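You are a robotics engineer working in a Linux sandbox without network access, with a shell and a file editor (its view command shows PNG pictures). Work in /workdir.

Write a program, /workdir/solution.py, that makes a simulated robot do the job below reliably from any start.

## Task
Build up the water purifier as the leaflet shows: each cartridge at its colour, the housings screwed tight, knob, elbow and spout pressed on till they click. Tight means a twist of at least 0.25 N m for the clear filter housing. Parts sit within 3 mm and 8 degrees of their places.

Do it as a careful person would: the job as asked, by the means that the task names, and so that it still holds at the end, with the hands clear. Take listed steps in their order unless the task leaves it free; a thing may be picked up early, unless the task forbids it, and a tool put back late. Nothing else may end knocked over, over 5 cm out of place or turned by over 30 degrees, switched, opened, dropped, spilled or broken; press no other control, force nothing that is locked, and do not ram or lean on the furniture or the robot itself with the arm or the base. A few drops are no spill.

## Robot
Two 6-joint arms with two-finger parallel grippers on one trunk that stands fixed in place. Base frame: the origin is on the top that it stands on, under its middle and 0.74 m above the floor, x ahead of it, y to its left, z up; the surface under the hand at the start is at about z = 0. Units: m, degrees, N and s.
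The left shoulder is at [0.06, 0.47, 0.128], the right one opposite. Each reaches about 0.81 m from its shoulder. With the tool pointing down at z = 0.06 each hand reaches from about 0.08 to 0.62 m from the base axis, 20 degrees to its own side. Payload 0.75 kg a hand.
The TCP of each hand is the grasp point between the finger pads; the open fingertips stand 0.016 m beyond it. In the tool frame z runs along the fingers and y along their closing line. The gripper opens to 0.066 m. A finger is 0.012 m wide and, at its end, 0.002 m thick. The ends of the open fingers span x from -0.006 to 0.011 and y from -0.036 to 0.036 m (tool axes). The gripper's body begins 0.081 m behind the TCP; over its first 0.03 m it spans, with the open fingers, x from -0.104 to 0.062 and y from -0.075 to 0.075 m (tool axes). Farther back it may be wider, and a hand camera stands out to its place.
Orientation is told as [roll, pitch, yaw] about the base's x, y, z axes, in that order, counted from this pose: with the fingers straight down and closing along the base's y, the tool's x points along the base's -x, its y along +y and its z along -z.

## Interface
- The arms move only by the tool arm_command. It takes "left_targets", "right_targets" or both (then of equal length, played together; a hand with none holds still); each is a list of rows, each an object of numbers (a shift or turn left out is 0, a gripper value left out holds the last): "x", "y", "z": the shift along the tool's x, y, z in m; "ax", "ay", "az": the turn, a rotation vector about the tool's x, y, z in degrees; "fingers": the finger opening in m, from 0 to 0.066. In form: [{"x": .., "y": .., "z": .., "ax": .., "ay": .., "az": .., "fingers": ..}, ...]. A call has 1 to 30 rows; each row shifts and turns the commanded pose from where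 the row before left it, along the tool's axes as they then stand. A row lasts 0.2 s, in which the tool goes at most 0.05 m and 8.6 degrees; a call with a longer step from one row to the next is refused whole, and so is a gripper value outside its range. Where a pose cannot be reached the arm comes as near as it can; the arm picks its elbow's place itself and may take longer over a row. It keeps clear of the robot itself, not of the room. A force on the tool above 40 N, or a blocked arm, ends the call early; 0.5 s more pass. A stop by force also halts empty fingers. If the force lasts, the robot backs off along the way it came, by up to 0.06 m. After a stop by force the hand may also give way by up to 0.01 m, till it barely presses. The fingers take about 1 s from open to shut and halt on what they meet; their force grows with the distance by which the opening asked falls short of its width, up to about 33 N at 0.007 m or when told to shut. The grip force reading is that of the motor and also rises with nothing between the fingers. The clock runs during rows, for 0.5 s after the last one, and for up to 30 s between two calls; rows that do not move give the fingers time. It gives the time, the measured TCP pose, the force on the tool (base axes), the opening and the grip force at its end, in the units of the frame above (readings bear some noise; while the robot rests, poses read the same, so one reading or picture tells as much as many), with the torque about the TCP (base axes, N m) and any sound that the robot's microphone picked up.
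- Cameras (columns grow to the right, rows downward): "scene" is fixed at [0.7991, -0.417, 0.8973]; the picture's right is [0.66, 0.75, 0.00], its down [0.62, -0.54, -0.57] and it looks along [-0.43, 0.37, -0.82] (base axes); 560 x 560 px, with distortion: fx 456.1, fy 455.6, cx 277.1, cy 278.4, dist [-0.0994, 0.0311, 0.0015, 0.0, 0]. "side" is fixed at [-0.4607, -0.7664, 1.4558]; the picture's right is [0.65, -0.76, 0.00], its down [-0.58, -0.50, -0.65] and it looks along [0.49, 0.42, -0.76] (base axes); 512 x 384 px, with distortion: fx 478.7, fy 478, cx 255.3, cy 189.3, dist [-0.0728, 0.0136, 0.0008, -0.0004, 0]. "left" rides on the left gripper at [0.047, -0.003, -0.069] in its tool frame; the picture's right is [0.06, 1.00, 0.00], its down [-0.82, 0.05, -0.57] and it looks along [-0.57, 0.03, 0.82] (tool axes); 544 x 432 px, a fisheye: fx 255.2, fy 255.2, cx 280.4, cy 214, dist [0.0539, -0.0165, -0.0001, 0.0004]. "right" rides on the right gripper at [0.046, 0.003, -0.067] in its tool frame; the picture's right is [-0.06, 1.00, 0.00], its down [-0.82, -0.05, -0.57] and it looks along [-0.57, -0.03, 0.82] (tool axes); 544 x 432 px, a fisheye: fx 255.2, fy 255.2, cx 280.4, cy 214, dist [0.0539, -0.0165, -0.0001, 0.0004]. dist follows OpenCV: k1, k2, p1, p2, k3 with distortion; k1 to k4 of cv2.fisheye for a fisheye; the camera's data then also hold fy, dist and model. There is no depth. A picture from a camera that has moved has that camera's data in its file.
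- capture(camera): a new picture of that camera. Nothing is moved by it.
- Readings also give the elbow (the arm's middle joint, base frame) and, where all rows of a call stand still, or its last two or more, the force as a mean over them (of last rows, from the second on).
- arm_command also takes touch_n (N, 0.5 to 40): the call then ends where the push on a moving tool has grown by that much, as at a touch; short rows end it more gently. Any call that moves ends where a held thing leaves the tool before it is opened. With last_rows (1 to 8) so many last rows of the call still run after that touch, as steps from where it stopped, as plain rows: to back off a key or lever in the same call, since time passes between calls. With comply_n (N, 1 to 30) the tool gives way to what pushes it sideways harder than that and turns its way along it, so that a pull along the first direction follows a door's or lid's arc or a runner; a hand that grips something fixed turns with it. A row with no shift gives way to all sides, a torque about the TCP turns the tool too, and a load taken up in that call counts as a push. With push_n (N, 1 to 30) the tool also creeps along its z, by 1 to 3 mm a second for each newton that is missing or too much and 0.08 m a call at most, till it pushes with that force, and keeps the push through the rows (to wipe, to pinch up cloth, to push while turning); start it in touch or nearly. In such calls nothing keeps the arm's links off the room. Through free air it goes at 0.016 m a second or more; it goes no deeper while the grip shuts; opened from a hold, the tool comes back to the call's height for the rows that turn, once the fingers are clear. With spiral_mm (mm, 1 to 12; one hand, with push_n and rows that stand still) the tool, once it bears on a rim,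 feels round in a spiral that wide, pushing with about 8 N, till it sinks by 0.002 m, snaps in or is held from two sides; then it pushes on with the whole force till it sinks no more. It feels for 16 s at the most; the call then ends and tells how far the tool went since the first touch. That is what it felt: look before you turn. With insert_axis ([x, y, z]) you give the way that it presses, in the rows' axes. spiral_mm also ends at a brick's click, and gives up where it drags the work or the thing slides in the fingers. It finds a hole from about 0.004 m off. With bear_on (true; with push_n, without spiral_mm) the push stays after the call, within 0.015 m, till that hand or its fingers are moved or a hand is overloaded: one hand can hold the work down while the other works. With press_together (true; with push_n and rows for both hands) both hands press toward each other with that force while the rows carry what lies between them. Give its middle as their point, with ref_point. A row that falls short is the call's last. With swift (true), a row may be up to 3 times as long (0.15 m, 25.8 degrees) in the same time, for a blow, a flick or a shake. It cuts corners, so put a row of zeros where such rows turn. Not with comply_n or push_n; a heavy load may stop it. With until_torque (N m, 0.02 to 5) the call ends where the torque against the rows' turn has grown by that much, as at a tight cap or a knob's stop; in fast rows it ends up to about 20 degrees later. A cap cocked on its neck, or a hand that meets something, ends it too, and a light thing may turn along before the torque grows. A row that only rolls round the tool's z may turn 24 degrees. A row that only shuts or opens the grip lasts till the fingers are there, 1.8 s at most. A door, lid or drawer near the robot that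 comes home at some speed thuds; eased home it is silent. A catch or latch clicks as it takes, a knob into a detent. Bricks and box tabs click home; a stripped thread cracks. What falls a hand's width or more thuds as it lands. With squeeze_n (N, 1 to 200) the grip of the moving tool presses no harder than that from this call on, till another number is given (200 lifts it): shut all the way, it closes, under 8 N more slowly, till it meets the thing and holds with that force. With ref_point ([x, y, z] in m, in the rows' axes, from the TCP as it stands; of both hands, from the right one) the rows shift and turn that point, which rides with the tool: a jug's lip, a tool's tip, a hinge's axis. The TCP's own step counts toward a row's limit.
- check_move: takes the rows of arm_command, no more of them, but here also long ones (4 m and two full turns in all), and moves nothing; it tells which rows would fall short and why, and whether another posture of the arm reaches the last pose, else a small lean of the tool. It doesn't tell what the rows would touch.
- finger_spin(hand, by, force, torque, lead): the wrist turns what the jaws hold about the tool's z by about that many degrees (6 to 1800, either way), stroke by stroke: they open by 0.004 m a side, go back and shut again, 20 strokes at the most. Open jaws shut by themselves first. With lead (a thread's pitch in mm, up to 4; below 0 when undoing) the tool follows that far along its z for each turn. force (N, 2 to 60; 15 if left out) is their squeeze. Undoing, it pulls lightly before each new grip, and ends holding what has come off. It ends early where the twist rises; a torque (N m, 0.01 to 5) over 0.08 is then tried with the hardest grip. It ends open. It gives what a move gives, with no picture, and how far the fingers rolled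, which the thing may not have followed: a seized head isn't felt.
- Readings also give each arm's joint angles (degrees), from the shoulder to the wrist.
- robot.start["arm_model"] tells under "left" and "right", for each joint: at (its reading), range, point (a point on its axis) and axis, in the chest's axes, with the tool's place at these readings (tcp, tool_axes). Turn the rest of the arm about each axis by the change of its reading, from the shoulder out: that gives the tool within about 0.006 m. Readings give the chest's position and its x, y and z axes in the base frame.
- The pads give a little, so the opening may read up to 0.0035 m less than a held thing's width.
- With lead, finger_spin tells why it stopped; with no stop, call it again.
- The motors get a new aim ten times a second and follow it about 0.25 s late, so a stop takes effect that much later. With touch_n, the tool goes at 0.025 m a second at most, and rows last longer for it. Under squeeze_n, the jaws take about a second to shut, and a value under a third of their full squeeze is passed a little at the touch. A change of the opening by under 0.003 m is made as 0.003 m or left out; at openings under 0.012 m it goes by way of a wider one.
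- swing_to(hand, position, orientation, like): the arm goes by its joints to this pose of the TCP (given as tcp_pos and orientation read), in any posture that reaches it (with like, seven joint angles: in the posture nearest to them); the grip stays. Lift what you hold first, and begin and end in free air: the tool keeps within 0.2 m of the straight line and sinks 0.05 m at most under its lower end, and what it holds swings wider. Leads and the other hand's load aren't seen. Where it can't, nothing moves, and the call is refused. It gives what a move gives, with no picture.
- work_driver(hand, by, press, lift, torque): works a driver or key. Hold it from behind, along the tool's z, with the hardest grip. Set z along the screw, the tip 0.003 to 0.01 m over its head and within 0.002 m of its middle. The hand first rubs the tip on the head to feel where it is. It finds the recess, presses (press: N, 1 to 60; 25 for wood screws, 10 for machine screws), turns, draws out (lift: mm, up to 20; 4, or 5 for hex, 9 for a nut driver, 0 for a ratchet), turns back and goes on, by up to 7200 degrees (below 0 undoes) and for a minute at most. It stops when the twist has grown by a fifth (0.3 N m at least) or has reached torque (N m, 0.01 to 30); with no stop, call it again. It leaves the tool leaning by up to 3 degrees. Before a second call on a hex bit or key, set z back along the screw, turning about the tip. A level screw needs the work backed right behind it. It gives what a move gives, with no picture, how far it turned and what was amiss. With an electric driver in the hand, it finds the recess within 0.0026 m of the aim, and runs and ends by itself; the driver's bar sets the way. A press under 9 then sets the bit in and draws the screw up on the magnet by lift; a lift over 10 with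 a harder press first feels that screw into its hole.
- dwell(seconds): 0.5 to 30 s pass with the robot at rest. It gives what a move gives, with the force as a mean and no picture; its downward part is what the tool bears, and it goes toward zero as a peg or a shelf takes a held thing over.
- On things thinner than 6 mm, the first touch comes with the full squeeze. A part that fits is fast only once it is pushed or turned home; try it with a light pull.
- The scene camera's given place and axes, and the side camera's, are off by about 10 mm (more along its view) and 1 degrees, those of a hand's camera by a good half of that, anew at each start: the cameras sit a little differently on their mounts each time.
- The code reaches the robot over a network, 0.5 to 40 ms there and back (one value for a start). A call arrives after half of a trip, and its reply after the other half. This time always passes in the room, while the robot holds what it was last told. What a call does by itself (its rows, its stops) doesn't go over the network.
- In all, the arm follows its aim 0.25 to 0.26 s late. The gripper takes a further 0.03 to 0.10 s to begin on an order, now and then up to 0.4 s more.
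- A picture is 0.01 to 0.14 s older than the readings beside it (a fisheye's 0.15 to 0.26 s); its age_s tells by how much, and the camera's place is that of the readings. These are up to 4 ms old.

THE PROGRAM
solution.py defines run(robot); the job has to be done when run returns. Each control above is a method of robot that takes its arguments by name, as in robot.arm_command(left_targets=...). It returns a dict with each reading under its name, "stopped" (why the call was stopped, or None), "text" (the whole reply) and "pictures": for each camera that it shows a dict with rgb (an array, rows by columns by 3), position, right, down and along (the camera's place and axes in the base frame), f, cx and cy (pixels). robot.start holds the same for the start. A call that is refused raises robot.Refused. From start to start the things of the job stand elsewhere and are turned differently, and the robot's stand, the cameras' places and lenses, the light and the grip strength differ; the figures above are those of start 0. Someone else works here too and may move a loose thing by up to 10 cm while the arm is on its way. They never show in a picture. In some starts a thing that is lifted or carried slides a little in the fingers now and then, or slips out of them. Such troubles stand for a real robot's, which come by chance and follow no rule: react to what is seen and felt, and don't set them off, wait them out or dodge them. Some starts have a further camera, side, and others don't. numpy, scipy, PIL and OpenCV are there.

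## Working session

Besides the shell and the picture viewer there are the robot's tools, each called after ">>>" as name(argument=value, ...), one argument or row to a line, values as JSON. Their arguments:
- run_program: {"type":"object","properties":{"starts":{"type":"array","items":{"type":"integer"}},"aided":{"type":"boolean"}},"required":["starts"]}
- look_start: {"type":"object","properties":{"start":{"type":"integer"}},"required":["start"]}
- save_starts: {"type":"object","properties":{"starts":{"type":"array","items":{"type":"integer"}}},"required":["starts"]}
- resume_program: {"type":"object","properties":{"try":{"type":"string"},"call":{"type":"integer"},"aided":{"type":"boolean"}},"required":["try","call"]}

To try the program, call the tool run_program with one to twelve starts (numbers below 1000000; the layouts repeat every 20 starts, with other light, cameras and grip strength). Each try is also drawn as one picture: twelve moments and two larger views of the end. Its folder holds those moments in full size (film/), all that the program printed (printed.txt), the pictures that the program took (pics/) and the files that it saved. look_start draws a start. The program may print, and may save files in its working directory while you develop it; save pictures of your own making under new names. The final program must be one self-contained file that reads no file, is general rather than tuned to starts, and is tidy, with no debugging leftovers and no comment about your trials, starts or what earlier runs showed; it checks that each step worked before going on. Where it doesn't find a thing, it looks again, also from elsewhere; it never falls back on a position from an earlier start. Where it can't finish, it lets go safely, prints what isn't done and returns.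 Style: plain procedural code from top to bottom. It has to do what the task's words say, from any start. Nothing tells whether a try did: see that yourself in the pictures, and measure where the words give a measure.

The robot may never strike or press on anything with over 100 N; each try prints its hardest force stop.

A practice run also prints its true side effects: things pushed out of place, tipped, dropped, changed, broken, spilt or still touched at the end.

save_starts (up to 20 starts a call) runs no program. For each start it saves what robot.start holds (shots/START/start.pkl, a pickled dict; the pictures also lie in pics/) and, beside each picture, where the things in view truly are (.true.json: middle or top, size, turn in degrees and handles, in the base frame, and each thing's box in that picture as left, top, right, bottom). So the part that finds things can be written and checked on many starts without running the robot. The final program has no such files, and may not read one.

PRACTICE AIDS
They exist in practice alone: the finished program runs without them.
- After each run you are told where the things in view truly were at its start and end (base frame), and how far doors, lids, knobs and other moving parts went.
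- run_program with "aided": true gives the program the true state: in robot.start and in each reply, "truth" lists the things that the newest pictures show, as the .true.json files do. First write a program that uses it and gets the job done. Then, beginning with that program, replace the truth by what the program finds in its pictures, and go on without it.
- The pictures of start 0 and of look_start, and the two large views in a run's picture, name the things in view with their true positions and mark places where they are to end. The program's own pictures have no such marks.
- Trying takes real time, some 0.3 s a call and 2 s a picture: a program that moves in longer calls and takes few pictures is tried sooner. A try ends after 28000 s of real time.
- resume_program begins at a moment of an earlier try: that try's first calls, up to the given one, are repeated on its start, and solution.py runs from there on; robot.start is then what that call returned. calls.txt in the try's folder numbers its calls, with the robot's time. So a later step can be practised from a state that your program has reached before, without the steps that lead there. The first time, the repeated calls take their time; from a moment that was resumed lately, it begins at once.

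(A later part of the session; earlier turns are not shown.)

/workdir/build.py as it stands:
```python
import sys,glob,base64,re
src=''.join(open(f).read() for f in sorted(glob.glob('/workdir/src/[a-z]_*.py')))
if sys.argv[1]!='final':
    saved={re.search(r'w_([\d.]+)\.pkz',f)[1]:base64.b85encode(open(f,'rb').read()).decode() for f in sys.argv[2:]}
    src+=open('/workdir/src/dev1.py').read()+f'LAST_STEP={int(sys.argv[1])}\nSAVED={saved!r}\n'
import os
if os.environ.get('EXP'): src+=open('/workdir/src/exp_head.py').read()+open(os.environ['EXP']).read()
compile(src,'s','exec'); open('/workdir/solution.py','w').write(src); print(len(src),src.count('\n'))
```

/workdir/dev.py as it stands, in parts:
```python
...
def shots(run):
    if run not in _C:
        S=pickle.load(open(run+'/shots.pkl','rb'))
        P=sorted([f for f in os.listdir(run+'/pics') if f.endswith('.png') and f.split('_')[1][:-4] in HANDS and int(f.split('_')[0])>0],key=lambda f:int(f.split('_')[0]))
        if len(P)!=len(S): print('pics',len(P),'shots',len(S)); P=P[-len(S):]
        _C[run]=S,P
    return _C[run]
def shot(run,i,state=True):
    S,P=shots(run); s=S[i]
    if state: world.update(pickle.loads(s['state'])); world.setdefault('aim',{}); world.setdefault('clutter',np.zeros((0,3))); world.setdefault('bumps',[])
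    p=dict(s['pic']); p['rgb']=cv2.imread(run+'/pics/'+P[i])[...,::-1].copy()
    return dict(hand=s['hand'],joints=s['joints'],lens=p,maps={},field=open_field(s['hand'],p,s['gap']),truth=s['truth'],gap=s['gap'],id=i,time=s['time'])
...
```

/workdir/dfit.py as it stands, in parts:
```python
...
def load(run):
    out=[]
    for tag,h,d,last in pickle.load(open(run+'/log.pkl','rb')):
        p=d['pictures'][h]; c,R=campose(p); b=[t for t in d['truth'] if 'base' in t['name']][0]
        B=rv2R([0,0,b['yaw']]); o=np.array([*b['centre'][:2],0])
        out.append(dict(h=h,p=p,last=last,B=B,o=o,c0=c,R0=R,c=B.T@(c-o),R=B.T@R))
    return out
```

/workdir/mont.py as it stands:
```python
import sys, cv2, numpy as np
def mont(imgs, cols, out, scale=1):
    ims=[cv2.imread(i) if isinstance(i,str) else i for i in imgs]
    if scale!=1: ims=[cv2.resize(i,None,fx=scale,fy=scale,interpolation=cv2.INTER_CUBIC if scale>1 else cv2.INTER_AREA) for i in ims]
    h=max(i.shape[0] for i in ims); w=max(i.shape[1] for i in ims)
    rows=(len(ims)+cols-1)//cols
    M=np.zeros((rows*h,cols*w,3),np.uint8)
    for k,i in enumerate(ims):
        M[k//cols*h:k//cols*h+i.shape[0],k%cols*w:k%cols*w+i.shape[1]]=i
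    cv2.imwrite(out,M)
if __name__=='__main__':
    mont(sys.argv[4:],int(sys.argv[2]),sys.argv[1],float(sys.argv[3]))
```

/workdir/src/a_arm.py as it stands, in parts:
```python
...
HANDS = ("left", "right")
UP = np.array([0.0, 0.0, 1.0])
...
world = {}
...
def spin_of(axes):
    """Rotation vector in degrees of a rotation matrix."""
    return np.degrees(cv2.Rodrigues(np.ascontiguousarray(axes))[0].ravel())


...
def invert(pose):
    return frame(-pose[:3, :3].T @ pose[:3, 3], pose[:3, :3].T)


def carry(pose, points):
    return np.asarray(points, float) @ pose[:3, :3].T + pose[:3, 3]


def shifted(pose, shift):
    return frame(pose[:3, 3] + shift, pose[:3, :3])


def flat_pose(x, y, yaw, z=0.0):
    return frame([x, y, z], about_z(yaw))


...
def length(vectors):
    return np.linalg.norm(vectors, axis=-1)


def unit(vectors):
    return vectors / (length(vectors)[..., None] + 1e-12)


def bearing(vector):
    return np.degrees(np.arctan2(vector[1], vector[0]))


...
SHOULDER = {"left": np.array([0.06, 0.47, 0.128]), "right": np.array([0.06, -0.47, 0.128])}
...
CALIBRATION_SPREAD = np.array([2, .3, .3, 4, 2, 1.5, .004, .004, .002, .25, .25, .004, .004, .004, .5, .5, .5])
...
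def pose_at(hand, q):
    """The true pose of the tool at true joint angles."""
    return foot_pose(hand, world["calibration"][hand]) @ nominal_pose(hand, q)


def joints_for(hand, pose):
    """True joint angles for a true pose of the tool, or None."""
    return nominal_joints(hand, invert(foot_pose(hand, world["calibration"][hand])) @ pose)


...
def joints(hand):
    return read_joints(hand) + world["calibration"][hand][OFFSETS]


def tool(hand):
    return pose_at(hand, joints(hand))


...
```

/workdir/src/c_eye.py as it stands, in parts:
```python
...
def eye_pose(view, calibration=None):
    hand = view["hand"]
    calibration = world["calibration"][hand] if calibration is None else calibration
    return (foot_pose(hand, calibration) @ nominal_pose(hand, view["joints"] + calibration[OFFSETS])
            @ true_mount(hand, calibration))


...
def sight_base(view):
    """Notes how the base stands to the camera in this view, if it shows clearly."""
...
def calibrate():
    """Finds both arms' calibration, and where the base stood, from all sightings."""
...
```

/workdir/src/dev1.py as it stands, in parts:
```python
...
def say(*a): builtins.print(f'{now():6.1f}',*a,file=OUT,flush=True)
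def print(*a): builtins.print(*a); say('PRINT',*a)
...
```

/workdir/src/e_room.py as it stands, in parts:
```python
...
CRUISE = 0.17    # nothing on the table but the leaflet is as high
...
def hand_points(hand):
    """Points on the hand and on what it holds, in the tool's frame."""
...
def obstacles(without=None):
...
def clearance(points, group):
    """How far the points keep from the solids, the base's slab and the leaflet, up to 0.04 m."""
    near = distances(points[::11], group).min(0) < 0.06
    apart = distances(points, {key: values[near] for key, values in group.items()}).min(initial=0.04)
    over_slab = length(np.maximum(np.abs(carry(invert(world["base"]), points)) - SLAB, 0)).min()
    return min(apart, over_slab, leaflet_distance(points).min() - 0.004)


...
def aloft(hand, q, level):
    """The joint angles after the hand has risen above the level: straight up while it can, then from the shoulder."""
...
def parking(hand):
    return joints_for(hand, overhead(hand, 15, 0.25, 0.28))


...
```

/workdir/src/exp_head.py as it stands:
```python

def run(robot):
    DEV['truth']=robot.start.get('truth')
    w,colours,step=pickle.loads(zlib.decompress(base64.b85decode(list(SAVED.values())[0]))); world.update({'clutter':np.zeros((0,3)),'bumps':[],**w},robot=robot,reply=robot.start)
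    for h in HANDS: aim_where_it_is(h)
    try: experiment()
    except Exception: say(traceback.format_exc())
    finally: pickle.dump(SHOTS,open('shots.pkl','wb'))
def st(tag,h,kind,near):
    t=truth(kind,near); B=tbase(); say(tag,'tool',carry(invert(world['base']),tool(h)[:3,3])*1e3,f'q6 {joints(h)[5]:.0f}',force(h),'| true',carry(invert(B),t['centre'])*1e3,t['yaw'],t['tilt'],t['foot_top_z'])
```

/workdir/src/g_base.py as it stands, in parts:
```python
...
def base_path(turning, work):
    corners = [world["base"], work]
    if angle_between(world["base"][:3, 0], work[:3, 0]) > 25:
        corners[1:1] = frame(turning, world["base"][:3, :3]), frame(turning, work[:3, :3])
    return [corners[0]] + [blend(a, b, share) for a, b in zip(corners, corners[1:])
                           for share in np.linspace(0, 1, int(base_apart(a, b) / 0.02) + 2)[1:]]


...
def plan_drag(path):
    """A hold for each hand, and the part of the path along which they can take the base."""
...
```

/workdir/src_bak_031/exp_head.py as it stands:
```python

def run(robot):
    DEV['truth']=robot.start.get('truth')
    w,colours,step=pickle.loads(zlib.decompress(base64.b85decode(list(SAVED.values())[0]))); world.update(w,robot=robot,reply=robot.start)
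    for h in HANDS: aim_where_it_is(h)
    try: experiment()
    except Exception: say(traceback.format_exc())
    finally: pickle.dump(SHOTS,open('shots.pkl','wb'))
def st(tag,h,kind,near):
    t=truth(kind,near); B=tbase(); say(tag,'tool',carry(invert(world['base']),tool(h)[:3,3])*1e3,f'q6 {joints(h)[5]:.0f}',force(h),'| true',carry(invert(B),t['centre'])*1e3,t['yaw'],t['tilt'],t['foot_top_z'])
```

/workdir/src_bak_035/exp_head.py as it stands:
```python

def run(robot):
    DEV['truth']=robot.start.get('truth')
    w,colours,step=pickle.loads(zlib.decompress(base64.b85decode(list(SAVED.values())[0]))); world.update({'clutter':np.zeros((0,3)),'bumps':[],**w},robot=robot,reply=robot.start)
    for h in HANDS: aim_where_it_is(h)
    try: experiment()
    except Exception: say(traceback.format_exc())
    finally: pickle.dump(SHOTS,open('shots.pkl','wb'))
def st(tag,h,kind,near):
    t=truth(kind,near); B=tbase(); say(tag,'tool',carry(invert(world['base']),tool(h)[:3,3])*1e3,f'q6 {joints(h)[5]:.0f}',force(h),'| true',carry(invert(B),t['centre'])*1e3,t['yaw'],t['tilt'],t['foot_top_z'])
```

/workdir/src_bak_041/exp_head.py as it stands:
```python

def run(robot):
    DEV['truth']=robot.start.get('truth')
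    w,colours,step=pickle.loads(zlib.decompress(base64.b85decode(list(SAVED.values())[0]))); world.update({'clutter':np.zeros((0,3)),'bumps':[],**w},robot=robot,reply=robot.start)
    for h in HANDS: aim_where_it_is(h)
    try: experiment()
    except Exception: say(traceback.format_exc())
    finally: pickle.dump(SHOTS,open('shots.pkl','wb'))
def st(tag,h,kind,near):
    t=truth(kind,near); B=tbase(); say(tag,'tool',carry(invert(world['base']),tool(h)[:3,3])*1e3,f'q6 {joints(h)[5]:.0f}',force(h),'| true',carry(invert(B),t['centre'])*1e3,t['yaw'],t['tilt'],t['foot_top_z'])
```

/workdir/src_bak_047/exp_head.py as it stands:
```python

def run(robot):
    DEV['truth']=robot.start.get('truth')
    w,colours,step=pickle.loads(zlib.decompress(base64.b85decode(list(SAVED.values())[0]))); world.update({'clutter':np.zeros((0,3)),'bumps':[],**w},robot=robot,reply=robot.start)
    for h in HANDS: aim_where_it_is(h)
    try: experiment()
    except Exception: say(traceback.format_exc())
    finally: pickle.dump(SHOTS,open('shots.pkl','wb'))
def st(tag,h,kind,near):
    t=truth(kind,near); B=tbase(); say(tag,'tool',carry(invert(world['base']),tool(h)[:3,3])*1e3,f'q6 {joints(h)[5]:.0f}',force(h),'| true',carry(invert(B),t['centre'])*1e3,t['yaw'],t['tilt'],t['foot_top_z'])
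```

```bash
cd /workdir && cut -c1-250 runs/048_start91/out.txt; cat src/g_base.py; tail -25 runs/048_start91/calls.txt
```

```text
 116.9 calibrated 20 rms 0.85 base [329.5  31.5] 57.2 | true [334.  31.] 58
 116.9 search #0 hous0.7:0.34@[ 372. -348.] hous1:0.32@[ 424. -276.] hous0.7:0.26@[ 374. -198.] oran1:0.58@[465. 425.] whit1:0.49@[399. 336.] blac1:0.44@[437. 228.] ring1:0.92@[257. 336.] ring1:0.90@[257. 248.] ring1:0.89@[258. 424.] stop1:0.83@[409.
 116.9 places [250.  15.   0.] [250.  -0.] -5
 116.9 drag plan 11 11
 143.8   base #38 (0.96, 134) 140 d [ 0.   0.2 -0.2] -0.0
 156.2   ! arm_command stopped in row 1 (right hand): the held thing left the tool; the commanded pose is now the measured one 
 160.9 PRINT moving the base: stopped in row 1 (right hand): the held thing left the tool; the commanded pose is now the measured one
 160.9 PRINT getting ready: there is no free way for the right hand
 160.9 PRINT getting ready: there is no free way for the right hand
 160.9 PRINT getting ready: there is no free way for the right hand
 160.9 PRINT Stopped: the base could not be set up
 163.2 PRINT Not done: sealing ring 1, sealing ring 2, sealing ring 3, cartridge 1, cartridge 2, cartridge 3, stopper 1, stopper 2, stopper 3, housing 1, housing 2, housing 3, knob, elbow, spout
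 163.2 END cpu 25 calls 108 pics 39


# ---------------------------------------------------------------- bringing the base within reach

def refit_base(view, others=None):
    """Fits the base anew to this view. Where little of it shows, it is taken to stand where it stood."""
    found = fit("base", world["base"], [view], [0.002, 0.002, 0.001, 0.3, 0.3, 1], (8, 5, 3, 2, 2), others)
    if found["share"] < 0.55 and found["shown"] < 70:
        return {"pose": world["base"], "support": 0}
    if found["share"] < 0.55:
        guess = slid_into_place(view, "base", world["base"], 40)
        found = fit("base", guess, [view], [0.005, 0.005, 0.001, 0.3, 0.3, 3], (10, 8, 5, 3, 2, 2), others)
    if found["share"] < 0.55:
        raise Trouble("the base is not where it was")
    moved = base_apart(world["base"], found["pose"]) > 0.0025
    if moved:
        found = fit("base", levelled(found["pose"]), [view], [0.003, 0.003, 0.001, 0.3, 0.3, 1.5], (4, 3, 2, 2), others)
    if moved or found["support"] > 80:
        world["base"] = levelled(found["pose"])
    return found


def seek_base():
    """Looks where the base should be, and over the whole table if it is not there."""
    hand, middle = nearest_hand(world["base"][:3, 3]), carry(world["base"], [0, 0, 0.04])
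    give_way_to(hand)
    postures = viewpoints(hand, middle, 0.25, 0.35, CRUISE + 0.01)
    costs = [length(q - joints(hand)) / 100 - 3 * unit(pose_at(hand, q)[:3, 3] - middle)[2] for q in postures]
    travel(hand, pose_at(hand, postures[np.argmin(costs)]))
    try:
        refit_base(look(hand))
    except Trouble:
        world["base"] = find_base_anywhere()[0]


def find_base_anywhere():
    views = []
    for number in range(len(ROUNDS)):
        views += survey(number)
        world.setdefault("white", {hand: colour_cast([view for view in views if view["hand"] == hand]) for hand in HANDS})
        found = find_base(views)
        if found is not None:
            return found, views
    raise Trouble("the base is not to be found")


def choose_places():
    """Where the base has room to turn, and where both hands can work on it, its front toward the parts that go there."""
    sheet = world["sheet"]
    cells = np.dstack([sheet["cells"], np.zeros(sheet["cells"].shape[:2])])[::2, ::2].reshape(-1, 3)
    own = np.all(np.abs(carry(invert(world["base"]), cells)) < SLAB + 0.012, 1)
    taken = cells[(layer(sheet, "wood", 0)[1][::2, ::2].ravel() < 0.5) & ~own & (np.abs(cells[:, 1]) < 0.28)]
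    fronts = [centre_of(thing)[1] for thing in world["things"] if thing["kind"] in ("housing", "knob", "elbow", "spout")]
    front, back, facing = ("left", "right", 180) if sum(fronts) > 0 else ("right", "left", 0)

    def awkwardness(pose):
        bosses, ports = carry(pose, [(*at, 0) for at in BOSSES])[:, :2], carry(pose, [(*at, 0) for at in (INLET, OUTLET)])[:, :2]
        from_front, from_back = (length(bosses - SHOULDER[hand][:2]) for hand in (front, back))
        beyond = [np.minimum(from_front, from_back).max() - 0.53, 2 * (0.165 - length(bosses).min()), (from_front.max() - 0.57) / 2,
                  (from_back.max() - 0.56) / 2, (length(ports - SHOULDER[front][:2]).max() - 0.53) / 2]
        covered = np.sum(np.all(np.abs(carry(invert(pose), taken)) < SLAB + 0.008, 1))
        return 100 * np.maximum(beyond, 0).sum() + covered / 80 + abs(pose[1, 0]) + abs(pose[1, 3])

    work = min((flat_pose(x, y, facing + yaw) for x in np.arange(0.23, 0.305, 0.01) for y in np.arange(-0.1, 0.105, 0.01)
                for yaw in range(-15, 16, 5)), key=awkwardness)
    turning = min((np.array([x, y, 0]) for x in np.arange(0.22, 0.345, 0.01) for y in np.arange(-0.1, 0.105, 0.005)),
                  key=lambda spot: np.sum(length(taken - spot) < length(SLAB[:2]) + 0.004) / 500 + length(spot - work[:3, 3]))
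    return turning, work


def base_apart(pose, other):
    """About how far the end bosses are from one pose of the base to another."""
    return length(pose[:2, 3] - other[:2, 3]) + 0.09 * np.radians(abs(wrap(bearing(pose[:, 0]) - bearing(other[:, 0]))))


def base_path(turning, work):
    corners = [world["base"], work]
    if angle_between(world["base"][:3, 0], work[:3, 0]) > 25:
        corners[1:1] = frame(turning, world["base"][:3, :3]), frame(turning, work[:3, :3])
    return [corners[0]] + [blend(a, b, share) for a, b in zip(corners, corners[1:])
                           for share in np.linspace(0, 1, int(base_apart(a, b) / 0.02) + 2)[1:]]


def boss_holds(hand, path):
    """Ways to hold a boss, each with how many poses of the path the arm can follow and what that costs."""
    group, found = obstacles(), []
    for boss, closing, grasp in itertools.product(BOSSES, range(0, 360, 15), fan((0, 0, 0.0385), 0.0466, (15, 30, 45), depth=0.012)):
        hold, costs, roll = flat_pose(*boss, closing) @ grasp["pose"], [], None
        for pose in path:
            cost = posture_cost(hand, pose @ hold, 0.025 if costs else 0.07)
            q = joints_for(hand, pose @ hold)
            if cost > 2.2 or (costs and abs(q[5] - roll) > 90) or clearance(carry(pose @ hold, HAND_BODY), group) < 0.015:
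                break
            costs, roll = costs + [cost], q[5]
        if len(costs) > 1:
            found.append({"hold": hold, "boss": boss, "count": len(costs), "cost": np.mean(costs) + grasp["cost"] + 2 * (boss[0] == 0)})
    return found


def plan_drag(path):
    """A hold for each hand, and the part of the path along which they can take the base."""
    pairs = [pair for pair in itertools.product(*(boss_holds(hand, path) for hand in HANDS)) if pair[0]["boss"] != pair[1]["boss"]]
    for pair in sorted(pairs, key=lambda pair: sum(way["cost"] for way in pair) - 0.5 * min(way["count"] for way in pair)):
        left, right = (carry(way["hold"], HAND_BODY[::3]) for way in pair)
        count = min(way["count"] for way in pair)
        uncrossed = all(carry(pose, left.mean(0))[1] > carry(pose, right.mean(0))[1] for pose in path[:count])
        if uncrossed and length(left[:, None] - right).min() > 0.035:
            return {hand: way["hold"] for hand, way in zip(HANDS, pair)}, path[1:count]
    raise Trouble("the hands cannot take hold of the base")


def drag(holding, path):
    """Both hands take a boss, bear part of the base's weight and slide it along the path."""
    grip(WIDE_OPEN, *HANDS)
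    for hand in HANDS:
        above = shifted(world["base"] @ holding[hand], 0.07 * UP)
        aside = shifted(above, 0.08 * unit(SHOULDER[hand] * [1, 1, 0] - above[:3, 3] * [1, 1, 0]) + 0.06 * UP)
        travel(hand, aside if easy_joints(hand, aside) is not None else above)
    glide({hand: shifted(world["base"] @ holding[hand], 0.06 * UP) for hand in HANDS})
    refit_base(look(HANDS[0]))
    glide({hand: shifted(world["base"] @ holding[hand], 0.025 * UP) for hand in HANDS})
    glide({hand: world["base"] @ holding[hand] for hand in HANDS}, 0.01)
    for hand in HANDS:
        settle(hand, world["base"] @ holding[hand], tolerance=0.002, tries=2)
    grip(0, *HANDS)
    held = {hand: invert(world["base"]) @ tool(hand) for hand in HANDS}
    try:
        if any(abs(finger_gap(hand) - 0.0455) > 0.004 for hand in HANDS):
            raise Trouble("a hand has missed its boss")
        play({hand: [joints_for(hand, shifted(tool(hand), 0.02 * UP))] for hand in HANDS}, 0.005)
        for _ in range(2 * len(path) + 3):
            while len(path) > 1 and base_apart(world["base"], path[0]) < 0.028:
                path = path[1:]
            missing = base_apart(world["base"], path[0])
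            if missing < 0.006:
                break
            step = blend(world["base"], path[0], min(1, 0.04 / missing)) @ invert(world["base"])
            goals = {hand: step @ frame(tool(hand)[:3, 3], (world["base"] @ held[hand])[:3, :3]) for hand in HANDS}
            play({hand: [joints_near(hand, goals[hand], joints(hand)) + world["aim"][hand] - joints(hand)] for hand in HANDS}, 0.012)
            (left, right), (left_now, right_now) = (held[hand][:3, 3] for hand in HANDS), (tool(hand)[:3, 3] for hand in HANDS)
            axes = about_z(bearing(left_now - right_now) - bearing(left - right))
            world["base"] = levelled(frame((left_now + right_now - axes @ (left + right)) / 2, axes))
    finally:
        relax(*HANDS)
        grip(WIDE_OPEN, *HANDS)
        glide({hand: shifted(tool(hand), 0.05 * UP) for hand in HANDS})
        glide({hand: shifted(tool(hand), 0.07 * unit(SHOULDER[hand] * [1, 1, 0] - tool(hand)[:3, 3] * [1, 1, 0]) + 0.04 * UP)
               for hand in HANDS})


def bring_base():
    turning, work = choose_places()
    for _ in range(7):
        if length(world["base"][:2, 3] - work[:2, 3]) < 0.011 and angle_between(world["base"][:3, 0], work[:3, 0]) < 5:
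            return
        try:
            drag(*plan_drag(base_path(turning, work)))
        except Trouble as trouble:
            print("moving the base:", trouble)
        seek_base()
123 116.9 s capture
124 134.8 s arm_command
125 136.2 s swing_to
126 137.0 s swing_to
127 140.3 s swing_to
128 141.1 s swing_to
129 142.8 s arm_command
130 143.8 s dwell
131 143.8 s capture
132 144.8 s arm_command
133 145.9 s arm_command
134 147.5 s arm_command
135 149.2 s arm_command
136 150.5 s arm_command
137 151.7 s arm_command
138 153.0 s arm_command
139 154.3 s arm_command
140 155.4 s arm_command
141 156.2 s arm_command
142 156.9 s arm_command
143 158.2 s arm_command
144 159.3 s arm_command
145 160.9 s arm_command
146 161.8 s swing_to
147 163.2 s swing_to
```

```bash
cd /workdir && grep -v "  load\|  base\|twist\|  sits\|stroke\|  bear" runs/048_start89/out.txt | cut -c1-260 | awk '$1<300 || ($1>400 && $1<420) || ($1>780 && $1<850) || $1>1180'
```

```text
 120.5 calibrated 20 rms 34.46 base [394.5  -8.3] -43.1 | true [383. -12.] -44
 120.5 search #0 hous1:0.22@[ 511. -392.] hous1:0.21@[ 487. -224.] hous0.7:0.18@[ 494. -313.] oran1:0.55@[482. 346.] whit1:0.48@[474. 269.] blac1:0.40@[507. 189.] ring1:0.94@[315. 287.] ring1:0.90@[317. 199.] ring1:0.67@[314. 375.] stop1:0.93@[515. 439.] stop1
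 120.5 places [250.   0.   0.] [250.  -0.] -5
 120.5 drag plan 12 12
 160.4   ! arm_command stopped in row 5 (left hand): the held thing left the tool; the commanded pose is now the measured one 
 165.3 PRINT moving the base: stopped in row 5 (left hand): the held thing left the tool; the commanded pose is now the measured one
 215.9 seek base [250.2   4.8] -25.0 | true [240.   3.] -26
 215.9 drag plan 2 2
 243.1 dragged base [251.3  -0.5] -5.7 | true [238.   1.] -8
 248.1 seek base [245.7  12.4] -6.5 | true [238.   1.] -8
 248.1 drag plan 1 1
 266.4 dragged base [249.5   2.5] -6.6 | true [234.   3.] -11
 271.4 seek base [245.1   4.2] -9.6 | true [234.   3.] -11
 405.8  examine #94 True ring [317.6 199.9  14.1] y91 t0 | err [-4.4  0.8  1.1] y-90.0 t0 share 1.00 True 
 405.8  plan left cost 3.6 final True tilts 0 10 point [  0. -26.   0.]
 412.5 PRINT sealing ring 2: it is not between the fingers as it should be
 415.3  released onbase [ 38.7 204.4  13.3] t0.4 | true [ 38.4 206.1  13. ] y-77 t0 z[0.011, 0.016]
 418.9 seek base [245.5   4.9] -9.6 | true [234.   3.] -11
 790.4  lined up onbase [-87.8  27.9 204.1] t0.1 | true [-89.9  22.3 200. ] y-29 t3 z[0.141, 0.259]
 811.9  lined up onbase [-87.3  28.3 203.4] t0.2 | true [-92.   33.1 198. ] y-28 t3 z[0.139, 0.257]
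 822.4 PRINT housing 1: the right hand does not reach there
 832.8  released onbase [ 100.4 -295.9   62.9] t0.2 | true [ 114.2 -283.4   61. ] y-73 t0 z[0.004, 0.118]
 837.6 seek base [246.4  17.5] -9.0 | true [234.   3.] -11
 848.2  examine #157 False housing [ 493.3 -316.    23.2] y10 t89 | err [-3.1 -4.6 -8.8] y-171.0 t90 share 0.43  [('housing', 0.2, 38), ('housing', 0.39, 61), ('housing', 0.36, 67), ('housing', 0.44, 59), ('housing', 0.12, 14)]
1183.6   thread True z136.5 F[-3.9, 9.4, -17.3] T[-0.41, 0.02, 0.01] g0.0551 [0.041, 0.155]
1255.8   ! arm_command stopped in row 22 (left hand): the torque grew by the amount asked; the commanded pose is now the measured one 
1261.9  screwed onbase [ 0. 28. 91.] t0.0 | true [-0.4 28.4 91. ] y-27 t0 z[0.034, 0.148] base [244.6   4.9] -9.9 | true [234.   3.] -11
1262.9  CONFIRMED True ('housing', 0.6, 65) onbase [ 0. 28. 91.] t0.0 | true [-0.4 28.4 91. ] y-27 t0 z[0.034, 0.148]
1262.9 ===== housing 3 cpu 79 calls 952 pics 197
1311.9 search #197 elbo1:0.17@[ 420. -292.] spou1:0.12@[559. 137.]
1367.0 search #215 hous0.7:0.09@[ 493. -316.] elbo1:0.20@[ 421. -293.] spou1:0.10@[561. 134.]
1384.5  examine #233 False housing [ 493.1 -316.    22.9] y8 t89 | err [-1.5  8.2 -9.1] y-170.0 t90 share 0.46  [('housing', 0.27, 52), ('housing', 0.45, 85), ('housing', 0.12, 16), ('housing', 0.25, 45), ('housing', 0.17, 27)]
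1434.4 search #235 elbo1:0.16@[ 420. -292.] spou1:0.12@[558. 139.]
1434.4 PRINT housing 3: it is not to be found
1450.5 seek base [245.3   5.9] -10.0 | true [234.   3.] -11
1450.5 PRINT housing 3: it is not to be found
1454.7 seek base [245.5   5.9] -9.8 | true [234.   3.] -11
1454.7 PRINT housing 3: it is not to be found
1458.9 seek base [245.4   5.9] -9.9 | true [234.   3.] -11
1458.9 PRINT housing 3: it is not to be found
1463.1 seek base [245.2   5.6] -9.8 | true [234.   3.] -11
1463.1 PRINT housing 3: it is not to be found
1467.3 seek base [245.4   5.5] -9.8 | true [234.   3.] -11
1467.3 PRINT Stopped: it could not be fitted
1469.1 PRINT Not done: housing 3, knob, elbow, spout
1469.1 END cpu 112 calls 1100 pics 258
```

```bash
cd /workdir && grep "calibrated" runs/0[34]*/out.txt | cut -c1-130 | awk '{print $1,$4,$6}' | column -c 200; cat > t73.py <<'EOF'
from dev import *
R='runs/048_start89'
V=[shot(R,i) for i in range(18,38)]
print(world['base'][:3,3],bearing(world['base'][:,0]),world['calibration'])
world.update(sightings=[],stands=[world['base']],aim={})
ims=[]
for v in V:
    n=len(world['sightings']); f=sight_base(v); p=f['pose']
    print(v['id'],v['hand'],round(f['share'],2),f['support'],(p[:3,3]*1e3).round(),spin_of(p[:3,:3]).round(1),len(world['sightings'])>n, v['joints'].round())
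pickle.dump(world['sightings'],open('tmp/s89.pkl','wb'))
s=calibrate(); print(np.sqrt((s.fun[34:].reshape(-1,6)**2).mean(1)).round(1), s.nfev, s.status); print(world['calibration'])
EOF
python3 t73.py
```

```text
[ 0.372 -0.007  0.   ] -43.71690006837076 {'left': array([0., 0., 0., 0., 0., 0., 0., 0., 0., 0., 0., 0., 0., 0., 0., 0., 0.]), 'right': array([0., 0., 0., 0., 0., 0., 0., 0., 0., 0., 0., 0., 0., 0., 0., 0., 0.])}
18 left 0.99 189 [374.  -4. -17.] [ -0.7   2.9 -42.6] True [ -80.   24.   62.   23.   90. -159.]
19 left 0.98 160 [380. -22.   4.] [ -1.7   1.4 -42.9] True [ -37.   -4.  106.  -36.   54. -147.]
20 left 0.98 200 [374. -19.   1.] [ -1.9   1.9 -43.2] True [-41.  19.  70. -22.  73. -98.]
21 left 0.99 212 [371. -14.  -0.] [ -1.5   1.7 -44. ] True [-43.  41.  30. -20. 103. -85.]
22 left 0.98 172 [382.  -1. -16.] [ -1.5   2.6 -41.9] True [-73.  -4. 109.  28.  40. -52.]
23 left 0.97 184 [381. -11. -11.] [ -1.8   2.  -42.5] True [-55. -15. 118. -12.  35.  -3.]
24 left 0.97 183 [378.  -5. -12.] [ -1.4   2.9 -43.4] True [-73.  35.  35.  32.  99.  14.]
25 left 0.98 181 [382. -22.   7.] [ -2.4   1.3 -43.1] True [-31.  13.  83. -34.  75. 146.]
26 left 1.0 157 [376. -14.  -7.] [ -1.5   1.8 -43.4] True [-58.  33.  45.   5.  96. 152.]
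27 left 0.94 133 [376. -10. -12.] [ -3.4   3.6 -42.4] True [-71.   9.  87.   9.  60. 161.]
28 right 0.98 197 [377. -28. -20.] [ -5.5  -0.1 -46.5] True [  25.   37.   40.   42.  104. -165.]
29 right 1.0 215 [398. -25.  -8.] [ -1.2  -2.6 -47.6] True [  59.   23.   59.  -13.   90. -160.]
30 right 0.99 192 [401. -17.  -3.] [  0.8  -1.8 -46.4] True [  77.   -5.  108.  -37.   54. -145.]
31 right 1.0 159 [379. -25. -19.] [ -5.5   0.5 -45.6] True [ 30.  14.  74.  32.  81. -62.]
32 right 0.96 165 [379. -14. -15.] [ -3.6   0.7 -45. ] True [ 38.  -5. 110.  29.  40. -54.]
33 right 0.95 164 [406. -15.   7.] [  1.1  -1.6 -46.6] True [ 83.   6.  93. -41.  74.  75.]
34 right 0.98 152 [398. -32.  -9.] [ -2.7  -1.7 -48.1] True [ 56.  39.  31.   3. 114. 111.]
35 right 0.76 91 [332.  39. -13.] [ -4.1   0.9 -46. ] True [ 58.   0.  97.  -5.  54. 136.]
36 right 1.0 205 [386. -26. -18.] [ -4.   -0.7 -47.1] True [ 34.  24.  55.  20.  90. 155.]
37 right 0.94 160 [403. -25.   2.] [  1.1  -2.9 -47.3] True [ 81.  24.  61. -28.  91. 164.]
[  0.5   0.6   0.9   1.3   0.8   0.8   0.8   0.6   0.6   1.4   9.1  16.9  16.   14.5   6.3   8.3   9.4 150.4   8.7   3.7] 8 0
{'left': array([ 0.13 , -0.084, -0.125,  2.676, -0.753,  0.218, -0.   , -0.004, -0.001, -0.013,  0.149, -0.003, -0.002, -0.006,  0.085,  0.07 ,  0.049]), 'right': array([-1.55 , -0.745,  1.042,  2.941, -2.2  , -5.366,  0.   ,  0.004, -0.002,  1.323,  0.926,  0.004,  0.004,  0.002,  0.612, -1.347, -0.642])}bash: column: command not found
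```

```bash
cd /workdir && cat > t74.py <<'EOF'
from off import *
import zlib,os
for R in sorted(glob.glob('runs/0[34]*')):
    F=sorted(glob.glob(R+'/w_*.pkz'),key=lambda f:float(f.split('w_')[1][:-4]))
    if not F or float(F[0].split('w_')[1][:-4])>500: continue
    w=pickle.loads(zlib.decompress(open(F[0],'rb').read()))[0]; world.update(w); world['aim']={}
    x=np.concatenate([world['calibration'][h]/CALIBRATION_SPREAD for h in HANDS])
    m=[]
    for seen in world['sightings']:
        pose=invert(eye_pose(seen['view']))@world['stands'][seen['stand']]
        m.append(length(seen['weight']@np.concatenate([carry(pose,seen['pivot'])-carry(seen['pose'],seen['pivot']),spin_of(pose[:3,:3]@seen['pose'][:3,:3].T)])))
    print(R[5:],len(m),'max cal',round(np.abs(x).max(),1),int(np.argmax(np.abs(x)))%17,'norm',round(length(x),1),'misfits',np.sort(m)[::-1][:4].round(1),np.median(m).round(1))
EOF
python3 t74.py
```

```text
031_start61 28 max cal 4.0 10 norm 7.2 misfits [2.9 2.4 2.3 2.3] 1.7
031_start63 28 max cal 1.8 12 norm 3.7 misfits [5.4 3.1 3.  2.9] 1.9
031_start64 28 max cal 1.4 3 norm 4.0 misfits [3.4 3.1 2.8 2.8] 2.0
031_start66 28 max cal 2.7 5 norm 4.9 misfits [2.8 2.8 2.8 2.4] 1.8
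031_start68 28 max cal 2.0 10 norm 5.3 misfits [5.  4.5 4.  3.5] 2.0
035_start65 28 max cal 2.5 5 norm 4.6 misfits [4.4 2.9 2.6 2.5] 1.8
035_start70 28 max cal 1.6 5 norm 3.8 misfits [2.7 2.6 2.5 2.4] 1.7
035_start71 28 max cal 2.8 5 norm 5.5 misfits [3.6 3.  3.  2.9] 2.1
039_start72 28 max cal 2.0 10 norm 4.7 misfits [3.7 3.4 2.9 2.9] 1.9
039_start73 28 max cal 1.9 5 norm 4.3 misfits [3.9 2.7 2.3 2.3] 1.5
039_start74 28 max cal 2.4 5 norm 4.3 misfits [3.1 2.5 2.5 2.4] 1.9
039_start75 28 max cal 1.8 3 norm 4.2 misfits [3.7 3.3 3.2 3.1] 2.1
039_start76 28 max cal 3.6 5 norm 5.7 misfits [3.9 3.8 3.3 3.2] 1.9
040_start74 19 max cal 2.3 5 norm 4.3 misfits [2.3 2.1 2.  1.9] 1.7
041_start77 28 max cal 1.5 13 norm 4.2 misfits [3.2 3.1 3.  2.8] 1.9
041_start78 28 max cal 2.1 5 norm 4.3 misfits [3.7 3.4 2.8 2.7] 1.7
041_start79 28 max cal 1.9 13 norm 4.7 misfits [3.4 3.2 2.8 2.7] 1.7
041_start80 28 max cal 2.2 5 norm 4.0 misfits [4.  2.8 2.5 2.2] 1.7
041_start82 28 max cal 2.8 13 norm 5.8 misfits [3.9 3.1 3.  3. ] 2.3
048_start87 28 max cal 2.0 5 norm 4.8 misfits [2.9 2.8 2.7 2.6] 1.6
048_start89 28 max cal 5.6 1 norm 11.3 misfits [364.4  33.6  27.   24.6] 5.3
048_start94 28 max cal 2.1 5 norm 4.2 misfits [3.8 3.4 2.6 2.6] 1.7
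048_start97 28 max cal 3.6 11 norm 5.2 misfits [4.7 3.9 3.2 3.1] 1.9
```

```bash
cd /workdir && cat > t75.py <<'EOF'
from dev import *
R='runs/048_start91'
v=shot(R,38)
path=base_path(np.array([.25,.015,0]),flat_pose(.25,0,-5)); holding,p=plan_drag(path)
for h in HANDS: print(h,holding[h][:3,3],joints_for(h,world['base']@holding[h]).round(),joints_for(h,p[-1]@holding[h]).round())
world['base']=flat_pose(.256,.02,9)
world['reply']={h+'_finger_gap':0.066 for h in HANDS}
for hand in HANDS:
    T=shifted(world['base']@holding[hand],0.05*UP); T=shifted(T,0.07*unit(SHOULDER[hand]*[1,1,0]-T[:3,3]*[1,1,0])+0.04*UP)
    start=joints_for(hand,T); end=parking(hand); group=obstacles(); print(hand,T[:3,3],start.round(),end.round())
    for level in CRUISE+np.array([0.005,0.04,0.08]):
        a,b=aloft(hand,start,level),aloft(hand,end,level)
        clouds=[carry(pose_at(hand,q),hand_points(hand)) for q in np.linspace(a,b,int(np.abs(b-a).max()/5)+2)]
        print(' ',level,a.round(),'gaps',(np.array([clearance(c,group) for c in clouds])*1e3).round(),'low',round(min(c[:,2].min() for c in clouds),3))
EOF
python3 t75.py
```

```text
left [0.088 0.028 0.051] [-52.  18. 102.   7.  46. -24.] [-55.  33.  78. -11.  58.  45.]
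right [-0.088  0.028  0.051] [ 62.  25.  92.  12.  53. -46.] [ 82.  30.  82. -12.  57.  48.]
left [0.299 0.119 0.141] [-53.   7. 100.  -8.  60.  32.] [-16. -20. 100.   0.  99.  -1.]
  0.17500000000000002 [-53.   5.  92.  -7.  70.  30.] gaps [40. 40. 40. 40. 40. 40. 40. 40. 40.] low 0.178
  0.21000000000000002 [-53.   4.  86.  -7.  77.  29.] gaps [40. 40. 40. 40. 40. 40. 40. 40. 40.] low 0.213
  0.25 [-53.   5.  77.  -7.  85.  28.] gaps [40. 40. 40. 40. 40. 40. 40. 40. 40.] low 0.253
right [ 0.15  -0.035  0.141] [81. 10. 95. -8. 62. 30.] [ 16. -20. 100.  -0. 100.   1.]
  0.17500000000000002 [81.  9. 87. -7. 72. 29.] gaps [22. 40. 40. 40. 40. 40. 40. 40. 40. 40. 40. 40. 40. 40. 40.] low 0.178
  0.21000000000000002 [81.  8. 80. -7. 78. 28.] gaps [22. 40. 40. 40. 40. 40. 40. 40. 40. 40. 40. 40. 40. 40. 40.] low 0.213
  0.25 [81.  9. 72. -7. 86. 27.] gaps [22. 40. 40. 40. 40. 40. 40. 40. 40. 40. 40. 40. 40. 40. 40.] low 0.253
```

View /workdir/runs/048_start91/film.png

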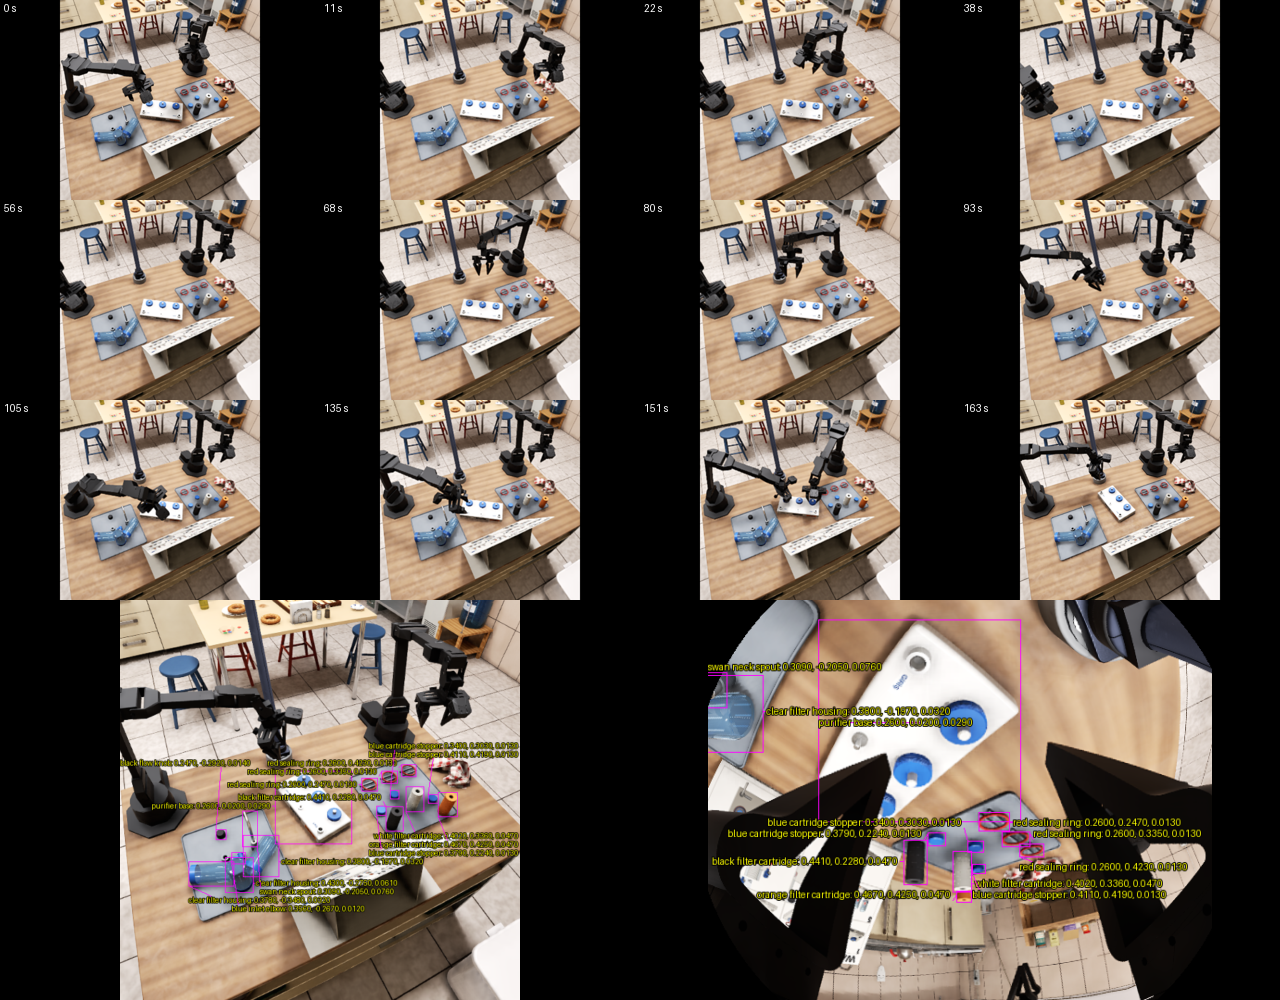

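```bash
cd /workdir && python3 - <<'EOF'
import pickle,zlib
S=pickle.load(open('runs/048_start91/shots.pkl','rb')); w=pickle.loads(S[38]['state']); w.update(aim={},heard=[],sightings=[],stands=[])
open('tmp/w_160.9.pkz','wb').write(zlib.compress(pickle.dumps((w,None,0))))
EOF
cat > x1.py <<'EOF'
def experiment():
    hand='right'; start=joints(hand); end=parking(hand); group=obstacles(); say(tool(hand)[:3,3]*1e3,start,joints('left'))
    for level in CRUISE+np.array([0.005,0.04,0.08]):
        a,b=aloft(hand,start,level),aloft(hand,end,level)
        clouds=[carry(pose_at(hand,q),hand_points(hand)) for q in np.linspace(a,b,int(np.abs(b-a).max()/5)+2)]
        say(' ',level,a.round(),'gaps',(np.array([clearance(c,group) for c in clouds])*1e3).round(),'low',round(min(c[:,2].min() for c in clouds),3))
EOF
EXP=x1.py python3 build.py 15 tmp/w_160.9.pkz
```

```text
126569 2293
```

>>> resume_program(
  try="048_start91",
  call=145,
  aided=true,
)

```text
start 91: the program ran to its end; ended at 161 s after 0 calls; force stops 0; side effects: none; picture: runs/049_start91/film.png
truly, at the start (base frame, m): purifier base middle [0.334, 0.031, 0.029], turned 58.0 degrees; red sealing ring middle [0.26, 0.423, 0.013], turned -90.0 degrees; white filter cartridge middle [0.402, 0.336, 0.047], turned 125.0 degrees; blue cartridge stopper middle [0.411, 0.419, 0.013], turned 112.0 degrees; red sealing ring middle [0.26, 0.335, 0.013], turned -90.0 degrees; black filter cartridge middle [0.441, 0.228, 0.047], turned 44.0 degrees; blue cartridge stopper middle [0.34, 0.303, 0.013], turned 106.0 degrees; red sealing ring middle [0.26, 0.247, 0.013], turned -90.0 degrees; orange filter cartridge middle [0.467, 0.425, 0.047], turned -180.0 degrees; blue cartridge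 stopper middle [0.379, 0.224, 0.013], turned 91.0 degrees; clear filter housing middle [0.38, -0.197, 0.032], turned -139.0 degrees; clear filter housing middle [0.43, -0.275, 0.061], turned -90.0 degrees; clear filter housing middle [0.378, -0.348, 0.032], turned 161.0 degrees; blue inlet elbow middle [0.356, -0.267, 0.012], turned -89.0 degrees; black flow knob middle [0.247, -0.292, 0.014], turned -174.0 degrees; swan neck spout middle [0.309, -0.205, 0.076], turned -90.0 degrees
truly, at the end (base frame, m): purifier base middle [0.26, 0.02, 0.029], turned 10.0 degrees; red sealing ring middle [0.26, 0.423, 0.013], turned -90.0 degrees; white filter cartridge middle [0.402, 0.336, 0.047], turned 125.0 degrees; blue cartridge stopper middle [0.411, 0.419, 0.013], turned 112.0 degrees; red sealing ring middle [0.26, 0.335, 0.013], turned -90.0 degrees; black filter cartridge middle [0.441, 0.228, 0.047], turned 44.0 degrees; blue cartridge stopper middle [0.34, 0.303, 0.013], turned 106.0 degrees; red sealing ring middle [0.26, 0.247, 0.013], turned -90.0 degrees; orange filter cartridge middle [0.467, 0.425, 0.047], turned -180.0 degrees; blue cartridge stopper middle [0.379, 0.224, 0.013], turned 91.0 degrees; clear filter housing middle [0.38, -0.197, 0.032], turned -139.0 degrees; clear filter housing middle [0.43, -0.275, 0.061], turned -90.0 degrees; clear filter housing middle [0.378, -0.348, 0.032], turned 161.0 degrees; blue inlet elbow middle [0.356, -0.267, 0.012], turned -89.0 degrees; black flow knob middle [0.247, -0.292, 0.014], turned -174.0 degrees; swan neck spout middle [0.309, -0.205, 0.076], turned -90.0 degrees
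```

```bash
cd /workdir && cat runs/049_start91/out.txt; grep -v "  load\|  base\|twist\|  sits\|stroke\|  bear" runs/048_start87/out.txt | cut -c1-220 | awk '($1>870 && $1<960)'
```

```text
 160.9 [123.4 -25.4 178.2] [85.1  7.7 92.1 -7.8 63.7 31.4] [-53.1   4.1  97.2  -7.7  62.1  32.1]
 160.9   0.17500000000000002 [85.  7. 89. -8. 67. 31.] gaps [-1. 36. 40. 40. 40. 40. 40. 40. 40. 40. 40. 40. 40. 40. 40.] low 0.179
 160.9   0.21000000000000002 [85.  7. 83. -7. 74. 30.] gaps [-1. 36. 40. 40. 40. 40. 40. 40. 40. 40. 40. 40. 40. 40. 40.] low 0.214
 160.9   0.25 [85.  8. 74. -7. 82. 29.] gaps [-1. 36. 40. 40. 40. 40. 40. 40. 40. 40. 40. 40. 40. 40. 40.] low 0.254
 885.4  examine #154 True housing [ 400.2 -373.    31.1] y-25 t91 | err [-1.4 -1.5 -0.9] y-26.0 t90 share 0.60  
 885.4  plan right cost 5.5 final True tilts 46 45 point [ 0.  0. 60.]
 897.6   ! arm_command stopped in row 5 (right hand): the arm was blocked (hand on something outside); the commanded pose is now the  
 897.6 PRINT housing 2: stopped in row 5 (right hand): the arm was blocked (hand on something outside); the commanded pose is now the measured one
 905.2 seek base [252.5   0.5] -4.1 | true [251.   2.] -4
 913.9  examine #158 False housing [ 299.7 -459.6   32.5] y-176 t89 | err [-99.8  -8.1   0.5] y-128.0 t90 share 0.31  [('housing', 0.28, 40), ('housing', 0.11, 9), ('housing', 0.1, 12), ('housing', 0.44, 47), ('housing',
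 920.4  examine #160 True housing [ 399.  -371.9   31.3] y153 t89 | err [-1.5 -1.5 -0.7] y-50.0 t90 share 0.52  
 920.4  plan right cost 7.2 final False tilts 14 15 point [ 0.  0. 82.]
 931.4  picked #162 ('housing', 0.52, 57) housing [ 398.2 -371.7   59. ] y161 t88 | err [-1.3 -1.3 -1. ] y-7.0 t89 g 0.0553
 938.9  lined up onbase [ 121.4 -181.7   42.6] t89.9 | true [ 120.9 -181.    42. ] y-165 t90 z[0.014, 0.07]
 940.2  lowered onbase [ 120.9 -182.3   29. ] t90.0 | true [ 121. -182.   28.] y-80 t90 z[0.0, 0.056] F[0.0, 1.0, 11.2] T[-0.26, 0.38, -0.16] g0.0553
 943.4  released onbase [ 120.9 -182.3   29. ] t90.0 | true [ 121. -182.   28.] y4 t90 z[-0.001, 0.056]
 947.9  examine #164 True housing [ 359.7 -190.    28.1] y37 t90 | err [-0.8 -0.5  0.1] y0.0 t90 share 0.72  
 947.9  plan right cost 2.3 final True tilts 45 45 point [ 0.  0. 82.]
```

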